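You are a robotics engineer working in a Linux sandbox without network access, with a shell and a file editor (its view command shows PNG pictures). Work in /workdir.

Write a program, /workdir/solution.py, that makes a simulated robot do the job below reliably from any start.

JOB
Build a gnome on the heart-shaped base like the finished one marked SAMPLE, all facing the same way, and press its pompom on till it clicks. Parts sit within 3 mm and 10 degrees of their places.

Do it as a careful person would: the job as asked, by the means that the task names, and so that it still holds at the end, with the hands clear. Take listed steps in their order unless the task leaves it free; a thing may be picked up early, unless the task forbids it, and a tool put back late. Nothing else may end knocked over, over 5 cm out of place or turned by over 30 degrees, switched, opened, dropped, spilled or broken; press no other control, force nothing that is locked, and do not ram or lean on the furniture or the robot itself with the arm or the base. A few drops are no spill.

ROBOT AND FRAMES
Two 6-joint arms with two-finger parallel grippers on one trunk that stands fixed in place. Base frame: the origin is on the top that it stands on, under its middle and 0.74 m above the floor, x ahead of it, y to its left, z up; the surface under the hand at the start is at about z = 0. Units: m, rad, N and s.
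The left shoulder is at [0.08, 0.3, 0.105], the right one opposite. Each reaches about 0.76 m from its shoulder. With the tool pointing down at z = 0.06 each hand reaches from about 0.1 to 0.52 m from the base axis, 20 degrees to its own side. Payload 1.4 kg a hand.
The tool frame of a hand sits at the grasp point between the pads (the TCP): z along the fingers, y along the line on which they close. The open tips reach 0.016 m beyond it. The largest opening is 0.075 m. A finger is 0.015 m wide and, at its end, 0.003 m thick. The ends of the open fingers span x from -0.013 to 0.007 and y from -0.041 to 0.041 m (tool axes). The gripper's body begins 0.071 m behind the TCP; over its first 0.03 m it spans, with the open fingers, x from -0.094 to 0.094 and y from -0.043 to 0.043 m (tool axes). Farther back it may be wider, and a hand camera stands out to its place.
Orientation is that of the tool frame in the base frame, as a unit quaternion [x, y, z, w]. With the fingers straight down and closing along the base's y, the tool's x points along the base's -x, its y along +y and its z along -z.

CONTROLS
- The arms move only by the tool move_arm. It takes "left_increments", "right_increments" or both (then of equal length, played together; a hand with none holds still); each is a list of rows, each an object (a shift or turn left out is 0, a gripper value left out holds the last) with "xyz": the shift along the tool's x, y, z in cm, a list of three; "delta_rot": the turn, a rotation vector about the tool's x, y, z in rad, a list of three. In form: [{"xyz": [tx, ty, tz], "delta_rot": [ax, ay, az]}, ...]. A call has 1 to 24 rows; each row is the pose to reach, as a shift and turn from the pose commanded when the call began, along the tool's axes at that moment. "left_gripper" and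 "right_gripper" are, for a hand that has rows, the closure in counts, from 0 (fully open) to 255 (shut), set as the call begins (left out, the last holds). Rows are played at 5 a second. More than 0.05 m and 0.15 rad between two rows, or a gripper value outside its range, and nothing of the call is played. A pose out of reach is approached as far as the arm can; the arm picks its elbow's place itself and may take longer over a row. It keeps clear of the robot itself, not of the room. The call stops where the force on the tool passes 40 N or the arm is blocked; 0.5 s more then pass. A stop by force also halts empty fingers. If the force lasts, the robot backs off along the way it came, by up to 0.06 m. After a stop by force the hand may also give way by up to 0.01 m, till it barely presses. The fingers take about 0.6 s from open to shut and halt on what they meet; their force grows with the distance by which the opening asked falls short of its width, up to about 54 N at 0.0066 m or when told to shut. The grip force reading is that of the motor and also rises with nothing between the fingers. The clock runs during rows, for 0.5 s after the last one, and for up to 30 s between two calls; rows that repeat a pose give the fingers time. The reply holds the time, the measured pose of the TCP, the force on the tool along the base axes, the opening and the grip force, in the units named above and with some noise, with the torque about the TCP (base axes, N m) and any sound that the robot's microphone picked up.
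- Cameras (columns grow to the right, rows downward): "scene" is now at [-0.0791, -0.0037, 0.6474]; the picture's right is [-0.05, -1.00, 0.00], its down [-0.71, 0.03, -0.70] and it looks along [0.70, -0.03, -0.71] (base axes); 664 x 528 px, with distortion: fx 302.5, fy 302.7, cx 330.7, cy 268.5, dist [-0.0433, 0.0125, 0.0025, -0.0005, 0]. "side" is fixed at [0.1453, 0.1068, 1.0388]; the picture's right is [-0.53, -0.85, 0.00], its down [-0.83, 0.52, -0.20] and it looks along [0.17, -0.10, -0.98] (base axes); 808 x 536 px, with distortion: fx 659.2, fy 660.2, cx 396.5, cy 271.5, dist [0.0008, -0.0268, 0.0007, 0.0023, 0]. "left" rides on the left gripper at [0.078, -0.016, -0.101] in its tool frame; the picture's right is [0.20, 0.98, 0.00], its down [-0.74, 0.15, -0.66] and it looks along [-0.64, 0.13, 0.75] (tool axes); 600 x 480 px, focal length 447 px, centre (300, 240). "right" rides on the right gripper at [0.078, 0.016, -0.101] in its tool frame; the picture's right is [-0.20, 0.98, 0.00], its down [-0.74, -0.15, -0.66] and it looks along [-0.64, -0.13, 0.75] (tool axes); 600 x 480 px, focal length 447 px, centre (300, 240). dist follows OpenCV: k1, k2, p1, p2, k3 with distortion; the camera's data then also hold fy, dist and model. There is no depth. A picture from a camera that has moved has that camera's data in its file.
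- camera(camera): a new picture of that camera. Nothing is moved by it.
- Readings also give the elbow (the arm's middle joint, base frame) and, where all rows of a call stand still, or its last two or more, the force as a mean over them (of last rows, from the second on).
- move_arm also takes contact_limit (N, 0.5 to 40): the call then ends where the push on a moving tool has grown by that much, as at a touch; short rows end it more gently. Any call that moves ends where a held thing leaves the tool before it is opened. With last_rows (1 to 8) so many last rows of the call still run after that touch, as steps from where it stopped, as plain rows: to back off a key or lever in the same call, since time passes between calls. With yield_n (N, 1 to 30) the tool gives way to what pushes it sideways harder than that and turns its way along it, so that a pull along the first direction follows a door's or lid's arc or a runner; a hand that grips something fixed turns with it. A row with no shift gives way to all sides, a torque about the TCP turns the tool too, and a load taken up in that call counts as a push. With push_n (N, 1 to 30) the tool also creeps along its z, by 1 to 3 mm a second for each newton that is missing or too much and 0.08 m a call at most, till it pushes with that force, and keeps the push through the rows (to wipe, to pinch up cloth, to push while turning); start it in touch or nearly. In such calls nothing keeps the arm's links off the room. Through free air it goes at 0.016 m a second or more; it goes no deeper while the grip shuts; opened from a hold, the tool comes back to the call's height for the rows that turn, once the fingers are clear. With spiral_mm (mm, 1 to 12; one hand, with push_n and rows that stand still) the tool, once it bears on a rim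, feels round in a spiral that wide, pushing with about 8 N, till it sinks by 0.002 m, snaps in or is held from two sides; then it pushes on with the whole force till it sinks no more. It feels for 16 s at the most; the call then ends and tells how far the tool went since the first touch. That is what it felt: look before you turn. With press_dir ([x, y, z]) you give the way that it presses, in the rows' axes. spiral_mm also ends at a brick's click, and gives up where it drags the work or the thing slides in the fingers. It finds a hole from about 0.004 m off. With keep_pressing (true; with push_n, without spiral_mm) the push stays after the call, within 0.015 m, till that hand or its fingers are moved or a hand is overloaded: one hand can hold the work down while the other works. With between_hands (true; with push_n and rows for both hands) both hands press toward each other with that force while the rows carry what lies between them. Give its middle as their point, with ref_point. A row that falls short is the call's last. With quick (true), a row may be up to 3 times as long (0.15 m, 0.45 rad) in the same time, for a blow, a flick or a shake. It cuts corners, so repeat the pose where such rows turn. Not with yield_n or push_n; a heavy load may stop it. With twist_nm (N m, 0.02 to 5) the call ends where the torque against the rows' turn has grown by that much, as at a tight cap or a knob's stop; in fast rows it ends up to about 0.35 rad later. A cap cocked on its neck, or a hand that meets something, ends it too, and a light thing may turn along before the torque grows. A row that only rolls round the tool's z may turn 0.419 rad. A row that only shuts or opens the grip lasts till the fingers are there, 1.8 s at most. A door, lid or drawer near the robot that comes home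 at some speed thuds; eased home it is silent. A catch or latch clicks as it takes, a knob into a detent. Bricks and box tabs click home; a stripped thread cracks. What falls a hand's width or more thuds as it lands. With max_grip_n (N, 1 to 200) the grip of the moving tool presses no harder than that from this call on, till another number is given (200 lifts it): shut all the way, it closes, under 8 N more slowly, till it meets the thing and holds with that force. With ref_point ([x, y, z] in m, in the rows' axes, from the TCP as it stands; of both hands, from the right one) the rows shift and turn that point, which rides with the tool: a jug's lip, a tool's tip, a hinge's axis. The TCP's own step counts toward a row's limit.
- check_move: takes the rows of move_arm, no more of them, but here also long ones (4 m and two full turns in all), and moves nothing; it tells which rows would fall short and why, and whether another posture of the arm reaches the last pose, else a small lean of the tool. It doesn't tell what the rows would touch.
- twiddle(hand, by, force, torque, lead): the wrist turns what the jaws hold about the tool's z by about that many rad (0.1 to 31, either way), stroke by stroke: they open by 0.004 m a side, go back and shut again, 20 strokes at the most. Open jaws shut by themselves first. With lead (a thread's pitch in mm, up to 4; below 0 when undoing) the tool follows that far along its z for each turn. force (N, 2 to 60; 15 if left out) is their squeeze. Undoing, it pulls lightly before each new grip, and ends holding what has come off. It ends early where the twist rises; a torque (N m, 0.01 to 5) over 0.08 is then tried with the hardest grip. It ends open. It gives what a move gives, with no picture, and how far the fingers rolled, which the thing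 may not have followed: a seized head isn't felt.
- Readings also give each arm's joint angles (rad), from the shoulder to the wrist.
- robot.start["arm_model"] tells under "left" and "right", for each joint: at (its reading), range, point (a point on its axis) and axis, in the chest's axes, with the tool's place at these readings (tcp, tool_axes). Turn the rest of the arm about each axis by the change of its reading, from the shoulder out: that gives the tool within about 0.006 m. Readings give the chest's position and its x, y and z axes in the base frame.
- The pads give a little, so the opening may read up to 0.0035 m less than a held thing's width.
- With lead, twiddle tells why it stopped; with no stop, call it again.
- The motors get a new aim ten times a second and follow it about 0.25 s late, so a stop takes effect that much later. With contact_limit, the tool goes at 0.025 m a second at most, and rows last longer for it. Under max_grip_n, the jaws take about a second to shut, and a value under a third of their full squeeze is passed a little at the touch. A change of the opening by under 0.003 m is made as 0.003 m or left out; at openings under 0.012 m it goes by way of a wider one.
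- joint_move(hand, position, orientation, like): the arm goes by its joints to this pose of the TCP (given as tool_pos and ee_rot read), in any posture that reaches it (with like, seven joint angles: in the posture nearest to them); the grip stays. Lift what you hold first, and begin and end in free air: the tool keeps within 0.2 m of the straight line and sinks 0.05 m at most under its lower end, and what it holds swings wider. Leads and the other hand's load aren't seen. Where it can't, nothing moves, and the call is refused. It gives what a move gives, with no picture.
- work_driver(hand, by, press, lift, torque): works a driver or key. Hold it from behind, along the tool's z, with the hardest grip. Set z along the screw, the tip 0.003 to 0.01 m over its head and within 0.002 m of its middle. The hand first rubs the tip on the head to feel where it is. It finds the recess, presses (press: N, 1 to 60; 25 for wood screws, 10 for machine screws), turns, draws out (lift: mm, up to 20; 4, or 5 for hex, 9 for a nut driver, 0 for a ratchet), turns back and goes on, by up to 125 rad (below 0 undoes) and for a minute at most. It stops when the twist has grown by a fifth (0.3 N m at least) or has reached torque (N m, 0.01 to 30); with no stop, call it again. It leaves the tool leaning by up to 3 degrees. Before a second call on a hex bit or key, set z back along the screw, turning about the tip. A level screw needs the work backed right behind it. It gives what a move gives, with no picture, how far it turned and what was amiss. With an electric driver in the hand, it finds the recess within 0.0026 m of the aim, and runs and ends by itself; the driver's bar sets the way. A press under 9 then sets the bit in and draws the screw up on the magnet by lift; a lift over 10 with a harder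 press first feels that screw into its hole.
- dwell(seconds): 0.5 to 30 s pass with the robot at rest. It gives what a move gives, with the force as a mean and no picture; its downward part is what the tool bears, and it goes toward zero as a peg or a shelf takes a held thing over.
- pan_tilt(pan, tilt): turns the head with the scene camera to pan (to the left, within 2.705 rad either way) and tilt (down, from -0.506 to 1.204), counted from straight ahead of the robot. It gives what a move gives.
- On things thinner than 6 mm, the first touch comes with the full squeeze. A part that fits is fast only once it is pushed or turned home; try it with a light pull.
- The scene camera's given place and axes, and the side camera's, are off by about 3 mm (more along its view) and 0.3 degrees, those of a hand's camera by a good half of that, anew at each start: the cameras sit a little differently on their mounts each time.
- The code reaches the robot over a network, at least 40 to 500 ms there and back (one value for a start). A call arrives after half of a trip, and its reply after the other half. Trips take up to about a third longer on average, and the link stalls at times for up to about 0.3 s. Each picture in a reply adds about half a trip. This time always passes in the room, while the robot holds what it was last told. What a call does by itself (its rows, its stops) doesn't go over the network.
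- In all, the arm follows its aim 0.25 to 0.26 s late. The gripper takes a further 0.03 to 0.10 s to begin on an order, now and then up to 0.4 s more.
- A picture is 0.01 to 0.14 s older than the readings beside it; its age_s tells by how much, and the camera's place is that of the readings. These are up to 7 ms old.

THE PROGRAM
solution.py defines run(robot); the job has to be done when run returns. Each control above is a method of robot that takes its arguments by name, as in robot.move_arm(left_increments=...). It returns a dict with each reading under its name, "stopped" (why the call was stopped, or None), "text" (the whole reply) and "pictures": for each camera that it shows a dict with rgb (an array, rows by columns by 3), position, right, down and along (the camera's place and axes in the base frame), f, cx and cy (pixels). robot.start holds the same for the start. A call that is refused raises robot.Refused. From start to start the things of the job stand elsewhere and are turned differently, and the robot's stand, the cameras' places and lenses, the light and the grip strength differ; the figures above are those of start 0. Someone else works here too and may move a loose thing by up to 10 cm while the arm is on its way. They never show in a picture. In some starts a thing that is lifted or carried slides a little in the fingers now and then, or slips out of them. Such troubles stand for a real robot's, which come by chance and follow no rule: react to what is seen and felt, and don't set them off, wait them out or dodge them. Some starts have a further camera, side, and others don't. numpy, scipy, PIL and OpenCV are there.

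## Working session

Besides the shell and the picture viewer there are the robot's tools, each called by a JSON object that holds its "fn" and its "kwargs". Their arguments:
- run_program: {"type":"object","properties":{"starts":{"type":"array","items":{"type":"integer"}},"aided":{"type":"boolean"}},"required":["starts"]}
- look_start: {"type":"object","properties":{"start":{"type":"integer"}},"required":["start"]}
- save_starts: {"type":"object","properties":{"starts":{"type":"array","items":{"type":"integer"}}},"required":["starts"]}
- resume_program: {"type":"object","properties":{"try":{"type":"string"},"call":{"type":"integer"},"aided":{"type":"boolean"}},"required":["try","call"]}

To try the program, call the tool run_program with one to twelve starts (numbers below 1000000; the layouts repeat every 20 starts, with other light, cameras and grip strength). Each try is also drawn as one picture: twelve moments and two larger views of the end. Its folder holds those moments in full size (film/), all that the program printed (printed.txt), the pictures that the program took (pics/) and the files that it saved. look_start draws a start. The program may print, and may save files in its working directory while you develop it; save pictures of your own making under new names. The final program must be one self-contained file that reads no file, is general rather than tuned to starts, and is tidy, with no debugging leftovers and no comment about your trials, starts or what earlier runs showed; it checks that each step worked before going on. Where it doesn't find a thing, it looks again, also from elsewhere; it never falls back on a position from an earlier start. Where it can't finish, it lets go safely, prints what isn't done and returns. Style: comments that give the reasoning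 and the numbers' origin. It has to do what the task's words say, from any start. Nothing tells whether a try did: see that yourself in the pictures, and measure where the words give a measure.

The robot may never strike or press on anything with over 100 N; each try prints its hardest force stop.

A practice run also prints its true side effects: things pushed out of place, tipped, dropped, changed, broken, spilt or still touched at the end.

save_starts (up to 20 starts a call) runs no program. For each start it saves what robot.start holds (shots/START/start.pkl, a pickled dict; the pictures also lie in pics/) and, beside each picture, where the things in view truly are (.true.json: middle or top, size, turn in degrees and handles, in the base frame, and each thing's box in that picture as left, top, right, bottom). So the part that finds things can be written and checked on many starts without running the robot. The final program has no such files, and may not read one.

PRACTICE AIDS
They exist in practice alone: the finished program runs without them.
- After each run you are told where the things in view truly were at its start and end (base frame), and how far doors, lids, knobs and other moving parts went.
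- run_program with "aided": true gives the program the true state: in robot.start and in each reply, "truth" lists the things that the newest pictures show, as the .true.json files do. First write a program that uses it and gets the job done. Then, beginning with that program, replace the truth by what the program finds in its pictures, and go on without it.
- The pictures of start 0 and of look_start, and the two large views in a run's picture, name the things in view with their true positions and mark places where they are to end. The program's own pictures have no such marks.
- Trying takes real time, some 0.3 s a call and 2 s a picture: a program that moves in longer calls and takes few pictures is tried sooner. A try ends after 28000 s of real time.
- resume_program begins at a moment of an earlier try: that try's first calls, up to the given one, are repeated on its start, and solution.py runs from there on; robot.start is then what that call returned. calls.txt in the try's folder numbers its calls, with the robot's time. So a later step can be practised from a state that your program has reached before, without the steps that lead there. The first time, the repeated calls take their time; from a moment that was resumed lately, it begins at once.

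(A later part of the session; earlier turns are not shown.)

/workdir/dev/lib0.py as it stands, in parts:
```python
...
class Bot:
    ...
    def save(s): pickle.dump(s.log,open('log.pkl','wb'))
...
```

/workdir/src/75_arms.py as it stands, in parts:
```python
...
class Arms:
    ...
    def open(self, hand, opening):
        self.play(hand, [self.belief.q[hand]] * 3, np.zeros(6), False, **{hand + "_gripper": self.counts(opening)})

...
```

{"fn": "run_program", "kwargs": {"starts": [200,201,202,203,204,205,206,207,208,209]}}

```text
start 200: the program ran to its end; ended at 584 s after 317 calls; force stops 0; side effects: none; picture: runs/056_start200/film.png
truly, at the start (base frame, m): gnome base middle [0.349, -0.103, 0.064], turned 28.0 degrees; gnome shoe block middle [0.297, 0.305, 0.023], turned -90.0 degrees; gnome body middle [0.395, 0.215, 0.043], turned -90.0 degrees; gnome beard middle [0.395, 0.305, 0.052], turned -90.0 degrees; gnome nose middle [0.325, 0.122, 0.013], turned 130.0 degrees; gnome hat middle [0.391, -0.445, 0.075], turned -91.0 degrees; heart stake middle [0.412, -0.345, 0.054], turned -91.0 degrees; pink pompom middle [0.292, -0.369, 0.04], turned -91.0 degrees; beard board middle [0.345, 0.26, 0.041], turned -90.0 degrees; hat board middle [0.337, -0.39, 0.014], turned -91.0 degrees; sample gnome middle [0.599, -0.162, 0.121], turned -103.0 degrees
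truly, at the end (base frame, m): gnome base middle [0.349, -0.105, 0.064], turned -103.0 degrees; gnome shoe block middle [0.358, -0.093, 0.028], turned -102.0 degrees; gnome body middle [0.37, -0.095, 0.064], turned -103.0 degrees; gnome beard middle [0.36, -0.094, 0.074], turned -103.0 degrees; gnome nose middle [0.338, -0.089, 0.105], turned 98.0 degrees; gnome hat middle [0.37, -0.096, 0.15], turned -103.0 degrees; heart stake middle [0.366, -0.162, 0.058], turned -103.0 degrees; pink pompom middle [0.37, -0.096, 0.2], turned -44.0 degrees; hat board middle [0.337, -0.39, 0.014], turned -91.0 degrees; beard board middle [0.345, 0.26, 0.041], turned -90.0 degrees
The gnome is built and its pompom has clicked.

start 201: the program ran to its end; ended at 754 s after 349 calls; force stops 0; side effects: none; picture: runs/056_start201/film.png
truly, at the start (base frame, m): gnome base middle [0.259, -0.074, 0.064], turned 165.0 degrees; gnome shoe block middle [0.247, 0.255, 0.023], turned -90.0 degrees; gnome body middle [0.345, 0.165, 0.043], turned -90.0 degrees; gnome beard middle [0.345, 0.255, 0.052], turned -90.0 degrees; gnome nose middle [0.24, 0.165, 0.02], turned -90.0 degrees; gnome hat middle [0.332, -0.426, 0.075], turned -89.0 degrees; heart stake middle [0.35, -0.325, 0.054], turned -89.0 degrees; pink pompom middle [0.231, -0.352, 0.04], turned -89.0 degrees; sample gnome middle [0.522, -0.329, 0.121], turned -73.0 degrees; beard board middle [0.295, 0.21, 0.041], turned -90.0 degrees; hat board middle [0.276, -0.371, 0.014], turned -89.0 degrees
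truly, at the end (base frame, m): gnome base middle [0.261, -0.074, 0.064], turned -73.0 degrees; gnome shoe block middle [0.263, -0.059, 0.028], turned -73.0 degrees; gnome body middle [0.275, -0.056, 0.064], turned -75.0 degrees; gnome beard middle [0.265, -0.059, 0.074], turned -74.0 degrees; gnome nose middle [0.243, -0.066, 0.105], turned -120.0 degrees; gnome hat middle [0.275, -0.056, 0.15], turned -73.0 degrees; heart stake middle [0.305, -0.116, 0.058], turned -73.0 degrees; pink pompom middle [0.275, -0.056, 0.2], turned 3.0 degrees; hat board middle [0.276, -0.371, 0.014], turned -89.0 degrees; beard board middle [0.295, 0.21, 0.041], turned -90.0 degrees; sample gnome middle [0.522, -0.329, 0.121], turned -73.0 degrees
The gnome is built and its pompom has clicked.

start 202: the program ran to its end; ended at 537 s after 348 calls; force stops 0; side effects: none; picture: runs/056_start202/film.png
truly, at the start (base frame, m): gnome base middle [0.307, -0.056, 0.064], turned -55.0 degrees; gnome shoe block middle [0.247, 0.355, 0.023], turned -90.0 degrees; gnome body middle [0.345, 0.265, 0.043], turned -90.0 degrees; gnome beard middle [0.345, 0.355, 0.052], turned -90.0 degrees; gnome nose middle [0.488, 0.102, 0.013], turned -131.0 degrees; gnome hat middle [0.311, -0.402, 0.075], turned -100.0 degrees; heart stake middle [0.347, -0.306, 0.054], turned -100.0 degrees; pink pompom middle [0.225, -0.311, 0.04], turned -100.0 degrees; beard board middle [0.295, 0.31, 0.041], turned -90.0 degrees; hat board middle [0.266, -0.338, 0.014], turned -100.0 degrees; sample gnome middle [0.54, -0.18, 0.121], turned -80.0 degrees
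truly, at the end (base frame, m): gnome base middle [0.308, -0.051, 0.064], turned -80.0 degrees; gnome shoe block middle [0.312, -0.037, 0.028], turned -81.0 degrees; gnome body middle [0.324, -0.034, 0.064], turned -79.0 degrees; gnome beard middle [0.314, -0.036, 0.074], turned -80.0 degrees; gnome nose middle [0.291, -0.04, 0.105], turned -140.0 degrees; gnome hat middle [0.324, -0.034, 0.15], turned -81.0 degrees; heart stake middle [0.344, -0.098, 0.058], turned -80.0 degrees; pink pompom middle [0.324, -0.034, 0.2], turned -82.0 degrees; hat board middle [0.266, -0.338, 0.014], turned -100.0 degrees; beard board middle [0.295, 0.31, 0.041], turned -90.0 degrees; sample gnome middle [0.54, -0.18, 0.121], turned -80.0 degrees
The gnome is built and its pompom has clicked.

start 203: the program ran to its end; ended at 571 s after 343 calls; force stops 0; side effects: none; picture: runs/056_start203/film.png
truly, at the start (base frame, m): gnome base middle [0.315, -0.006, 0.064], turned -99.0 degrees; gnome shoe block middle [0.249, 0.313, 0.023], turned -92.0 degrees; gnome body middle [0.343, 0.22, 0.043], turned -92.0 degrees; gnome beard middle [0.347, 0.31, 0.052], turned -92.0 degrees; gnome nose middle [0.292, -0.146, 0.013], turned -110.0 degrees; gnome hat middle [0.342, -0.336, 0.075], turned -71.0 degrees; heart stake middle [0.328, -0.235, 0.054], turned -71.0 degrees; pink pompom middle [0.223, -0.297, 0.04], turned -71.0 degrees; beard board middle [0.295, 0.267, 0.041], turned -92.0 degrees; sample gnome middle [0.526, -0.265, 0.121], turned -74.0 degrees; hat board middle [0.273, -0.301, 0.014], turned -71.0 degrees
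truly, at the end (base frame, m): gnome base middle [0.316, -0.008, 0.064], turned -75.0 degrees; gnome shoe block middle [0.317, 0.007, 0.028], turned -75.0 degrees; gnome body middle [0.33, 0.01, 0.064], turned -75.0 degrees; gnome beard middle [0.32, 0.008, 0.074], turned -76.0 degrees; gnome nose middle [0.297, 0.002, 0.105], turned -56.0 degrees; gnome hat middle [0.33, 0.011, 0.15], turned -75.0 degrees; heart stake middle [0.359, -0.05, 0.058], turned -75.0 degrees; pink pompom middle [0.33, 0.011, 0.2], turned -45.0 degrees; beard board middle [0.295, 0.266, 0.041], turned -92.0 degrees; hat board middle [0.273, -0.301, 0.014], turned -71.0 degrees; sample gnome middle [0.526, -0.265, 0.121], turned -74.0 degrees
The gnome is built and its pompom has clicked.

start 204: the program ran to its end; ended at 999 s after 537 calls; force stops 0; side effects: none; picture: runs/056_start204/film.png
truly, at the start (base frame, m): gnome base middle [0.357, -0.125, 0.064], turned 75.0 degrees; gnome shoe block middle [0.297, 0.205, 0.023], turned -90.0 degrees; gnome body middle [0.395, 0.115, 0.043], turned -90.0 degrees; gnome beard middle [0.395, 0.205, 0.052], turned -90.0 degrees; gnome nose middle [0.214, -0.118, 0.013], turned 69.0 degrees; gnome hat middle [0.343, -0.521, 0.075], turned -111.0 degrees; heart stake middle [0.397, -0.435, 0.054], turned -111.0 degrees; pink pompom middle [0.277, -0.415, 0.04], turned -111.0 degrees; beard board middle [0.345, 0.16, 0.041], turned -90.0 degrees; hat board middle [0.311, -0.45, 0.014], turned -111.0 degrees
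truly, at the end (base frame, m): gnome base middle [0.362, -0.086, 0.064], turned -79.0 degrees; gnome shoe block middle [0.365, -0.071, 0.028], turned -78.0 degrees; gnome body middle [0.377, -0.069, 0.064], turned -81.0 degrees; gnome beard middle [0.368, -0.07, 0.074], turned -79.0 degrees; gnome nose middle [0.345, -0.074, 0.105], turned 50.0 degrees; gnome hat middle [0.377, -0.069, 0.15], turned -74.0 degrees; heart stake middle [0.404, -0.131, 0.058], turned -79.0 degrees; pink pompom middle [0.377, -0.069, 0.2], turned -62.0 degrees; hat board middle [0.311, -0.45, 0.014], turned -111.0 degrees; beard board middle [0.345, 0.16, 0.041], turned -90.0 degrees; sample gnome middle [0.598, -0.265, 0.121], turned -79.0 degrees
The gnome is built and its pompom has clicked.

start 205: the program ran to its end; ended at 516 s after 316 calls; force stops 0; side effects: none; picture: runs/056_start205/film.png
truly, at the start (base frame, m): gnome base middle [0.325, -0.072, 0.064], turned -139.0 degrees; gnome shoe block middle [0.297, 0.305, 0.023], turned -90.0 degrees; gnome body middle [0.395, 0.215, 0.043], turned -90.0 degrees; gnome beard middle [0.395, 0.305, 0.052], turned -90.0 degrees; gnome nose middle [0.294, 0.086, 0.013], turned -132.0 degrees; gnome hat middle [0.406, -0.358, 0.075], turned -75.0 degrees; heart stake middle [0.398, -0.256, 0.054], turned -75.0 degrees; pink pompom middle [0.289, -0.312, 0.04], turned -75.0 degrees; beard board middle [0.345, 0.26, 0.041], turned -90.0 degrees; hat board middle [0.338, -0.32, 0.014], turned -75.0 degrees; sample gnome middle [0.61, -0.22, 0.121], turned -69.0 degrees
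truly, at the end (base frame, m): gnome base middle [0.327, -0.072, 0.064], turned -69.0 degrees; gnome shoe block middle [0.327, -0.057, 0.028], turned -69.0 degrees; gnome body middle [0.339, -0.052, 0.064], turned -69.0 degrees; gnome beard middle [0.33, -0.056, 0.074], turned -69.0 degrees; gnome nose middle [0.308, -0.064, 0.105], turned -158.0 degrees; gnome hat middle [0.339, -0.052, 0.15], turned -68.0 degrees; heart stake middle [0.374, -0.109, 0.058], turned -69.0 degrees; pink pompom middle [0.339, -0.052, 0.2], turned -22.0 degrees; hat board middle [0.338, -0.32, 0.014], turned -75.0 degrees; beard board middle [0.345, 0.26, 0.041], turned -90.0 degrees
The gnome is built and its pompom has clicked.

start 206: the program ran to its end; ended at 520 s after 323 calls; force stops 0; side effects: none; picture: runs/056_start206/film.png
truly, at the start (base frame, m): gnome base middle [0.31, 0.026, 0.064], turned -123.0 degrees; gnome shoe block middle [0.297, 0.405, 0.023], turned -90.0 degrees; gnome body middle [0.395, 0.315, 0.043], turned -90.0 degrees; gnome beard middle [0.395, 0.405, 0.052], turned -90.0 degrees; gnome nose middle [0.29, 0.315, 0.02], turned -90.0 degrees; gnome hat middle [0.369, -0.281, 0.075], turned -97.0 degrees; heart stake middle [0.402, -0.184, 0.054], turned -97.0 degrees; pink pompom middle [0.28, -0.193, 0.04], turned -97.0 degrees; beard board middle [0.345, 0.36, 0.041], turned -90.0 degrees; hat board middle [0.322, -0.219, 0.014], turned -97.0 degrees; sample gnome middle [0.6, -0.15, 0.121], turned -98.0 degrees
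truly, at the end (base frame, m): gnome base middle [0.308, 0.024, 0.064], turned -98.0 degrees; gnome shoe block middle [0.315, 0.038, 0.028], turned -98.0 degrees; gnome body middle [0.327, 0.036, 0.064], turned -97.0 degrees; gnome beard middle [0.318, 0.038, 0.074], turned -99.0 degrees; gnome nose middle [0.294, 0.041, 0.105], turned -114.0 degrees; gnome hat middle [0.327, 0.036, 0.15], turned -98.0 degrees; heart stake middle [0.33, -0.031, 0.058], turned -98.0 degrees; pink pompom middle [0.327, 0.036, 0.2], turned -85.0 degrees; beard board middle [0.345, 0.36, 0.041], turned -90.0 degrees; hat board middle [0.322, -0.219, 0.014], turned -97.0 degrees
The gnome is built and its pompom has clicked.

start 207: the program ran to its end; ended at 561 s after 332 calls; force stops 0; side effects: none; picture: runs/056_start207/film.png
truly, at the start (base frame, m): gnome base middle [0.305, -0.038, 0.064], turned -158.0 degrees; gnome shoe block middle [0.247, 0.255, 0.023], turned -90.0 degrees; gnome body middle [0.345, 0.165, 0.043], turned -90.0 degrees; gnome beard middle [0.345, 0.255, 0.052], turned -90.0 degrees; gnome nose middle [0.13, -0.036, 0.013], turned -146.0 degrees; gnome hat middle [0.342, -0.411, 0.075], turned -58.0 degrees; heart stake middle [0.306, -0.316, 0.054], turned -58.0 degrees; pink pompom middle [0.217, -0.4, 0.04], turned -58.0 degrees; beard board middle [0.295, 0.21, 0.041], turned -90.0 degrees; sample gnome middle [0.557, -0.306, 0.121], turned -88.0 degrees; hat board middle [0.266, -0.393, 0.014], turned -58.0 degrees
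truly, at the end (base frame, m): gnome base middle [0.309, -0.038, 0.064], turned -89.0 degrees; gnome shoe block middle [0.314, -0.024, 0.028], turned -88.0 degrees; gnome body middle [0.327, -0.024, 0.064], turned -89.0 degrees; gnome beard middle [0.316, -0.024, 0.074], turned -88.0 degrees; gnome nose middle [0.293, -0.024, 0.105], turned 167.0 degrees; gnome hat middle [0.327, -0.024, 0.15], turned -89.0 degrees; heart stake middle [0.34, -0.089, 0.058], turned -88.0 degrees; pink pompom middle [0.327, -0.024, 0.2], turned 46.0 degrees; hat board middle [0.266, -0.393, 0.014], turned -58.0 degrees; beard board middle [0.295, 0.21, 0.041], turned -90.0 degrees; sample gnome middle [0.557, -0.306, 0.121], turned -88.0 degrees
The gnome is built and its pompom has clicked.

start 208: the program ran to its end; ended at 491 s after 321 calls; force stops 0; side effects: none; picture: runs/056_start208/film.png
truly, at the start (base frame, m): gnome base middle [0.259, -0.034, 0.064], turned 10.0 degrees; gnome shoe block middle [0.247, 0.355, 0.023], turned -90.0 degrees; gnome body middle [0.345, 0.265, 0.043], turned -90.0 degrees; gnome beard middle [0.345, 0.355, 0.052], turned -90.0 degrees; gnome nose middle [0.397, 0.088, 0.013], turned -115.0 degrees; gnome hat middle [0.343, -0.357, 0.075], turned -89.0 degrees; heart stake middle [0.361, -0.257, 0.054], turned -89.0 degrees; pink pompom middle [0.242, -0.283, 0.04], turned -89.0 degrees; beard board middle [0.295, 0.31, 0.041], turned -90.0 degrees; hat board middle [0.287, -0.303, 0.014], turned -89.0 degrees; sample gnome middle [0.553, -0.22, 0.121], turned -112.0 degrees
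truly, at the end (base frame, m): gnome base middle [0.266, -0.034, 0.064], turned -112.0 degrees; gnome shoe block middle [0.276, -0.023, 0.028], turned -113.0 degrees; gnome body middle [0.288, -0.028, 0.064], turned -112.0 degrees; gnome beard middle [0.278, -0.024, 0.074], turned -112.0 degrees; gnome nose middle [0.257, -0.015, 0.105], turned -125.0 degrees; gnome hat middle [0.288, -0.028, 0.15], turned -112.0 degrees; heart stake middle [0.273, -0.094, 0.058], turned -112.0 degrees; pink pompom middle [0.288, -0.028, 0.2], turned -65.0 degrees; beard board middle [0.295, 0.31, 0.041], turned -90.0 degrees; hat board middle [0.287, -0.303, 0.014], turned -89.0 degrees; sample gnome middle [0.553, -0.22, 0.121], turned -112.0 degrees
The gnome is built and its pompom has clicked.

start 209: the program ran to its end; ended at 826 s after 411 calls; force stops 0; side effects: none; picture: runs/056_start209/film.png
truly, at the start (base frame, m): gnome base middle [0.305, 0.034, 0.064], turned 105.0 degrees; gnome shoe block middle [0.247, 0.355, 0.023], turned -90.0 degrees; gnome body middle [0.345, 0.265, 0.043], turned -90.0 degrees; gnome beard middle [0.345, 0.355, 0.052], turned -90.0 degrees; gnome nose middle [0.167, -0.036, 0.013], turned 61.0 degrees; gnome hat middle [0.324, -0.337, 0.075], turned -85.0 degrees; heart stake middle [0.334, -0.236, 0.054], turned -85.0 degrees; pink pompom middle [0.218, -0.271, 0.04], turned -85.0 degrees; beard board middle [0.295, 0.31, 0.041], turned -90.0 degrees; hat board middle [0.264, -0.287, 0.014], turned -85.0 degrees; sample gnome middle [0.571, -0.194, 0.121], turned -104.0 degrees
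truly, at the end (base frame, m): gnome base middle [0.307, 0.028, 0.064], turned -104.0 degrees; gnome shoe block middle [0.316, 0.04, 0.028], turned -104.0 degrees; gnome body middle [0.328, 0.038, 0.064], turned -105.0 degrees; gnome beard middle [0.318, 0.039, 0.074], turned -104.0 degrees; gnome nose middle [0.295, 0.045, 0.105], turned 150.0 degrees; gnome hat middle [0.328, 0.037, 0.15], turned -104.0 degrees; heart stake middle [0.323, -0.029, 0.058], turned -104.0 degrees; pink pompom middle [0.328, 0.037, 0.2], turned 23.0 degrees; beard board middle [0.295, 0.309, 0.041], turned -90.0 degrees; hat board middle [0.264, -0.287, 0.014], turned -85.0 degrees; sample gnome middle [0.571, -0.194, 0.121], turned -104.0 degrees
The gnome is built and its pompom has clicked.
```

```bash
cd /workdir; md5sum solution.py; ls runs/056_start204 runs/056_start204/film; head -5 runs/056_start204/calls.txt; awk '{print $4,$5,$6,$7,$8}' runs/056_start204/calls.txt | sort | uniq -c | sort -rn | head; for d in runs/056_*; do echo $d $(ls $d/pics | grep 'scene.png' | cut -d_ -f1 | sort -n); done; cat dev/recall.py
```

```text
b432aaf6effc5ab908d923864ceabd60  solution.py
runs/056_start204:
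calls.txt
film
film.png
pics
printed.txt
solution.py

runs/056_start204/film:
00_0s.png
01_46s.png
02_88s.png
03_129s.png
04_182s.png
05_256s.png
06_373s.png
07_519s.png
08_715s.png
09_803s.png
10_873s.png
11_999s.png
1 1.4 s move_arm
2 4.8 s move_arm
3 6.0 s move_arm
4 9.1 s move_arm
5 10.3 s pan_tilt
    339 move_arm    
    197 camera    
      1 pan_tilt    
runs/056_start200 000 007 026
runs/056_start201 000 007 156 166
runs/056_start202 000 007 026
runs/056_start203 000 007 026
runs/056_start204 000 007 027 160 172 423 439 475 483
runs/056_start205 000 007 026
runs/056_start206 000 007
runs/056_start207 000 007 026
runs/056_start208 000 007 026
runs/056_start209 000 007 035 045
# recall.py run call: a solution.py that repeats that call and prints the reply's text
import sys,glob,pickle
D=pickle.load(open(glob.glob(f'runs/{sys.argv[1]}*/dbg.pkl')[0],'rb')); a=[a for n,a,r in D['moves'] if n==int(sys.argv[2])][0]
open('solution.py','w').write(f"def run(robot):\n    a={a!r}\n    print(robot.check_move(**a)['text'][:500]); t=robot.move_arm(**a)['text']; print([l[:400] for l in t.split('\\n') if 'reach' in l or 'row' in l])\n"); print(str(a)[:700])
```

View /workdir/runs/056_start204/film.png

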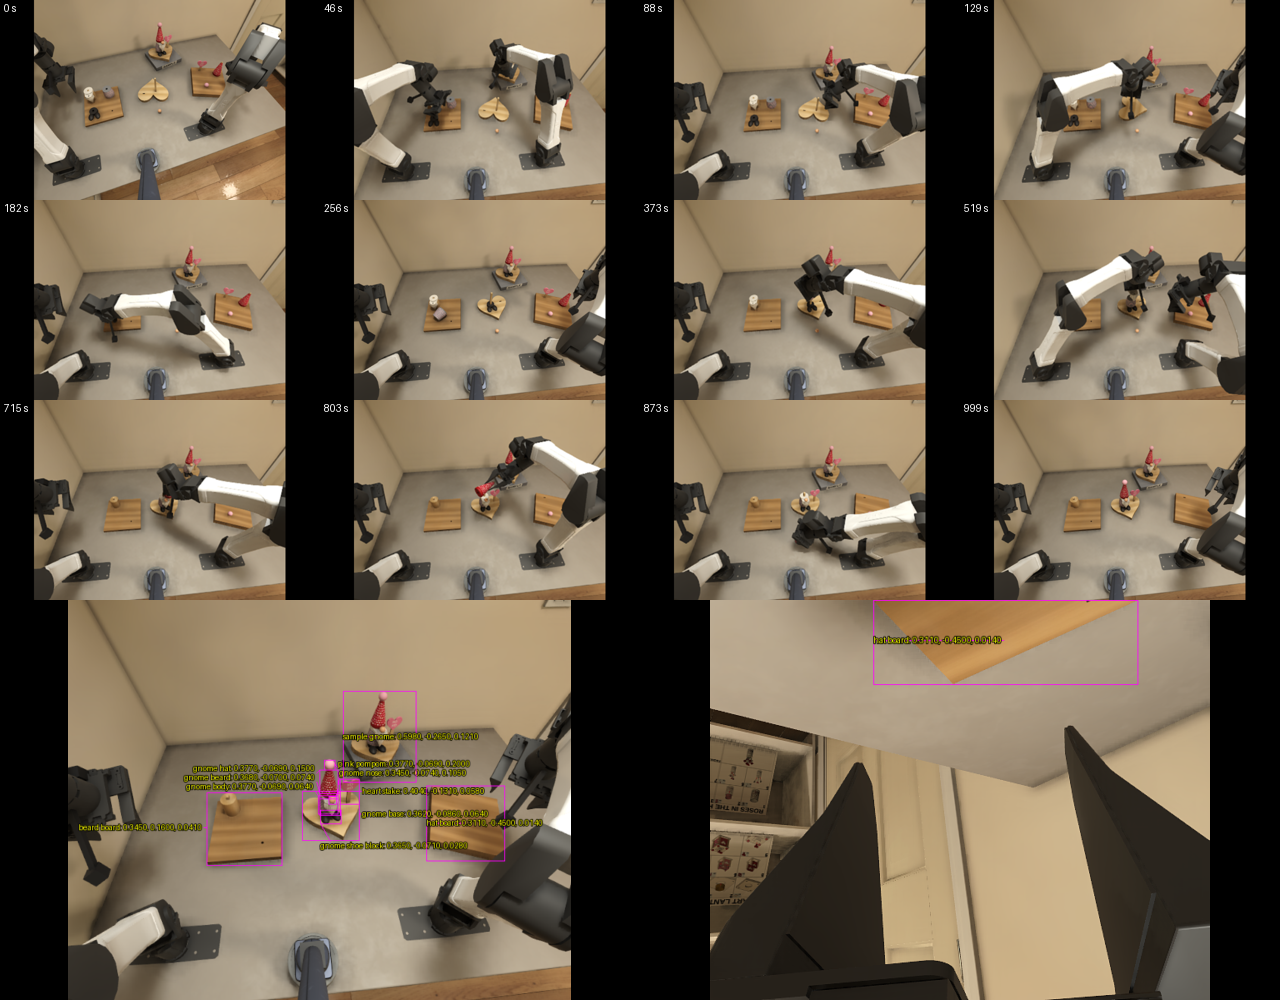

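```bash
cd /workdir && md5sum solution.py && wc -l solution.py && ls runs | tail -15 && ls runs/056_start201 runs/056_start201/pics | head -80
```

```text
b432aaf6effc5ab908d923864ceabd60  solution.py
2681 solution.py
054_start75
054_start76
054_start77
054_start78
055_start77
056_start200
056_start201
056_start202
056_start203
056_start204
056_start205
056_start206
056_start207
056_start208
056_start209
runs/056_start201:
calls.txt
film
film.png
pics
printed.txt
solution.py

runs/056_start201/pics:
000_left.json
000_left.png
000_right.json
000_right.png
000_scene.json
000_scene.png
000_side.json
000_side.png
007_scene.json
007_scene.png
010_left.json
010_left.png
013_right.json
013_right.png
016_right.json
016_right.png
018_left.json
018_left.png
022_left.json
022_left.png
025_left.json
025_left.png
027_left.json
027_left.png
030_left.json
030_left.png
036_left.json
036_left.png
043_left.json
043_left.png
044_right.json
044_right.png
047_left.json
047_left.png
048_right.json
048_right.png
049_left.json
049_left.png
050_right.json
050_right.png
052_left.json
052_left.png
053_right.json
053_right.png
061_left.json
061_left.png
062_right.json
062_right.png
066_left.json
066_left.png
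067_right.json
067_right.png
073_right.json
073_right.png
075_right.json
075_right.png
077_right.json
077_right.png
080_right.json
080_right.png
087_right.json
087_right.png
092_right.json
092_right.png
094_right.json
094_right.png
097_right.json
097_right.png
099_right.json
099_right.png
101_right.json
```

View /workdir/runs/056_start201/film.png

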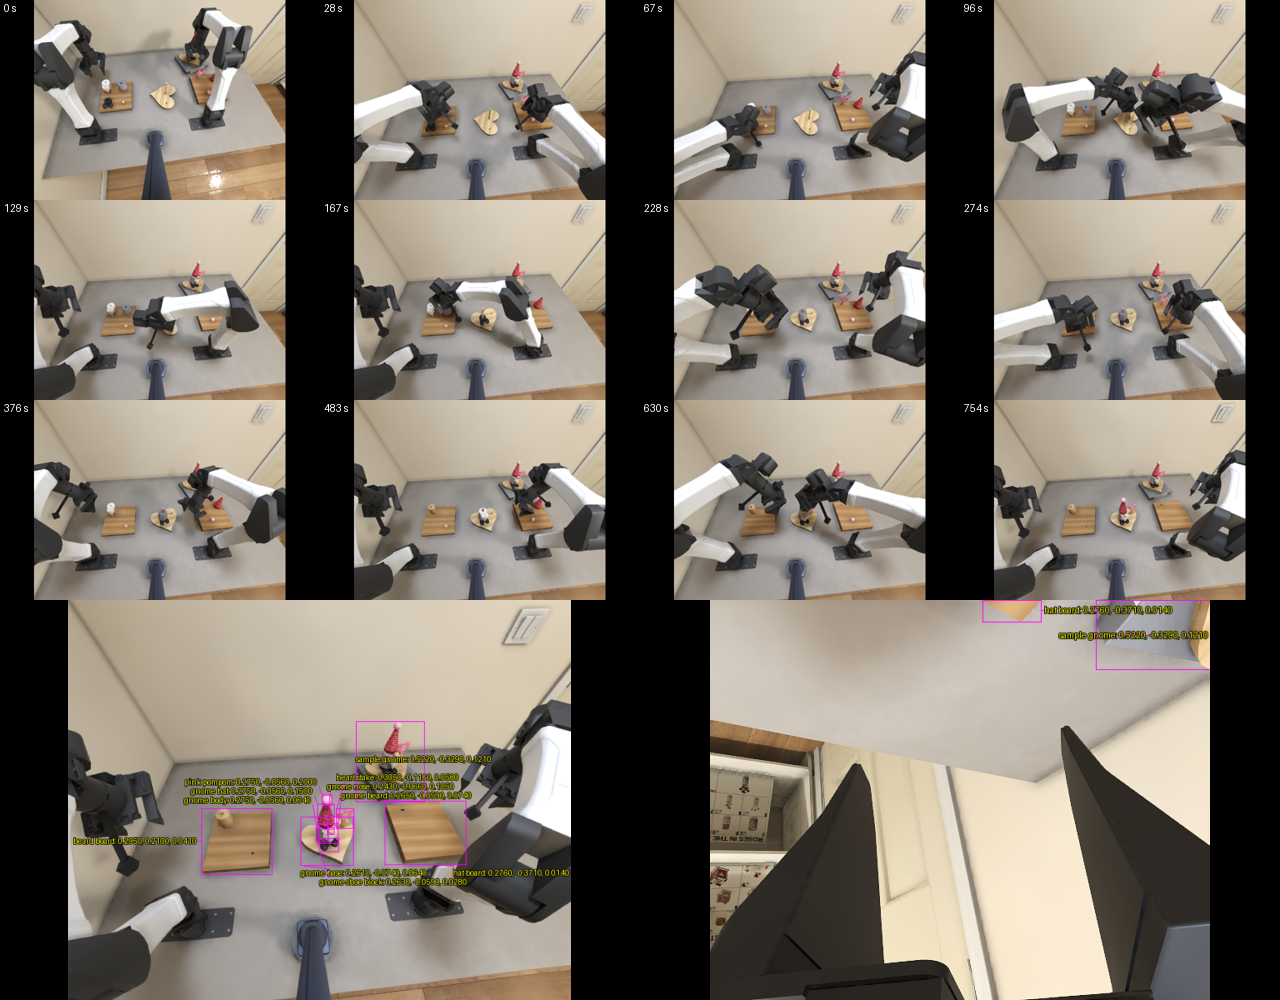

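View /workdir/runs/056_start209/film.png

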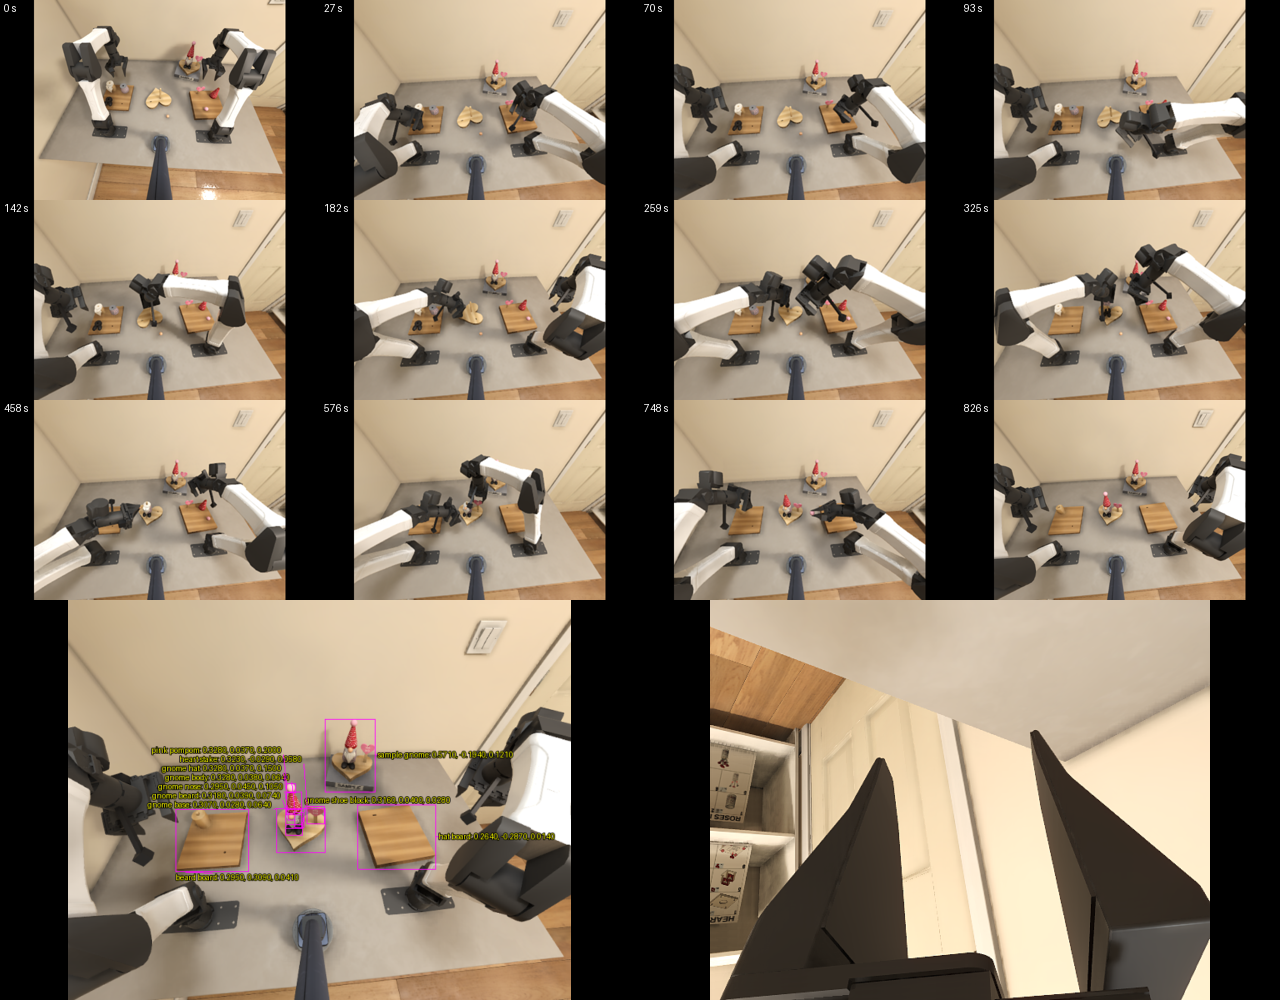

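```bash
cd /workdir && sed -n 140,172p runs/056_start201/calls.txt | cut -c1-220; echo ------; sed -n 20,50p runs/056_start209/calls.txt | cut -c1-220; ls runs/056_start201/pics | grep png | sed -n 38,70p | tr '\n' ' '; echo; ls runs/056_start209/pics | grep png | sed -n 1,30p | tr '\n' ' '
```

```text
140 291.8 s move_arm
141 292.2 s camera
142 299.6 s move_arm
143 300.8 s move_arm
144 301.2 s camera
145 337.0 s move_arm
146 340.3 s move_arm
147 340.7 s camera
148 376.1 s move_arm
149 376.5 s camera
150 381.8 s move_arm
151 382.2 s camera
152 408.5 s move_arm
153 414.0 s move_arm
154 417.2 s move_arm
155 417.6 s camera
156 419.8 s move_arm
157 420.1 s camera
158 422.2 s move_arm
159 422.6 s camera
160 424.5 s move_arm
161 424.8 s camera
162 426.9 s move_arm
163 429.6 s move_arm
164 431.7 s move_arm
165 432.1 s camera
166 436.7 s move_arm
167 445.2 s move_arm
168 449.1 s move_arm
169 449.5 s camera
170 450.2 s camera
171 452.5 s move_arm
172 452.8 s camera
------
20 63.0 s move_arm
21 65.6 s move_arm
22 66.0 s camera
23 69.8 s move_arm
24 75.6 s move_arm
25 75.9 s camera
26 83.5 s move_arm
27 86.7 s move_arm
28 87.0 s camera
29 93.0 s move_arm
30 93.4 s camera
31 103.2 s move_arm
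32 103.5 s camera
33 109.7 s move_arm
34 110.1 s camera
35 117.8 s move_arm
36 120.6 s move_arm
37 121.0 s camera
38 134.2 s move_arm
39 137.0 s move_arm
40 137.3 s camera
41 139.9 s move_arm
42 140.2 s camera
43 142.1 s move_arm
44 142.4 s camera
45 144.2 s move_arm
46 144.6 s camera
47 146.5 s move_arm
48 147.9 s move_arm
49 149.6 s move_arm
50 152.2 s move_arm
111_right.png 112_left.png 114_right.png 115_left.png 119_right.png 120_left.png 123_right.png 124_left.png 130_right.png 131_left.png 134_right.png 135_left.png 140_left.png 142_left.png 145_left.png 147_left.png 156_scene.png 158_left.png 160_right.png 163_right.png 166_scene.png 169_right.png 173_right.png 177_right.png 180_left.png 182_left.png 187_left.png 189_left.png 191_left.png 193_left.png 198_left.png 202_left.png 203_right.png 
000_left.png 000_right.png 000_scene.png 000_side.png 007_scene.png 010_left.png 013_right.png 016_right.png 018_left.png 023_left.png 026_right.png 030_right.png 035_scene.png 039_right.png 042_right.png 045_scene.png 048_right.png 052_right.png 056_right.png 058_right.png 061_right.png 063_right.png 070_right.png 075_right.png 082_left.png 084_left.png 086_left.png 088_left.png 099_left.png 103_left.png 
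```

```bash
cd /workdir && python3 - <<'E'
from PIL import Image, ImageDraw
def sheet(run, names, out, w=420):
    ims=[]
    for n in names:
        im=Image.open(f'runs/{run}/pics/{n}.png').convert('RGB')
        im=im.resize((w,int(w*0.8)))
        ImageDraw.Draw(im).text((4,4),n,fill=(255,255,0))
        ims.append(im)
    cols=4
    rows=(len(ims)+cols-1)//cols
    S=Image.new('RGB',(cols*w,rows*int(w*0.8)))
    for i,im in enumerate(ims): S.paste(im,((i%cols)*w,(i//cols)*int(w*0.8)))
    S.save(out)
sheet('056_start201',['135_left','140_left','142_left','145_left','147_left','156_scene','158_left','160_right','163_right','166_scene','169_right','173_right'],'/tmp/s201.png',380)
sheet('056_start209',['007_scene','023_left','026_right','030_right','035_scene','039_right','042_right','045_scene'],'/tmp/s209.png',380)
E
```

```text
(no output)
```

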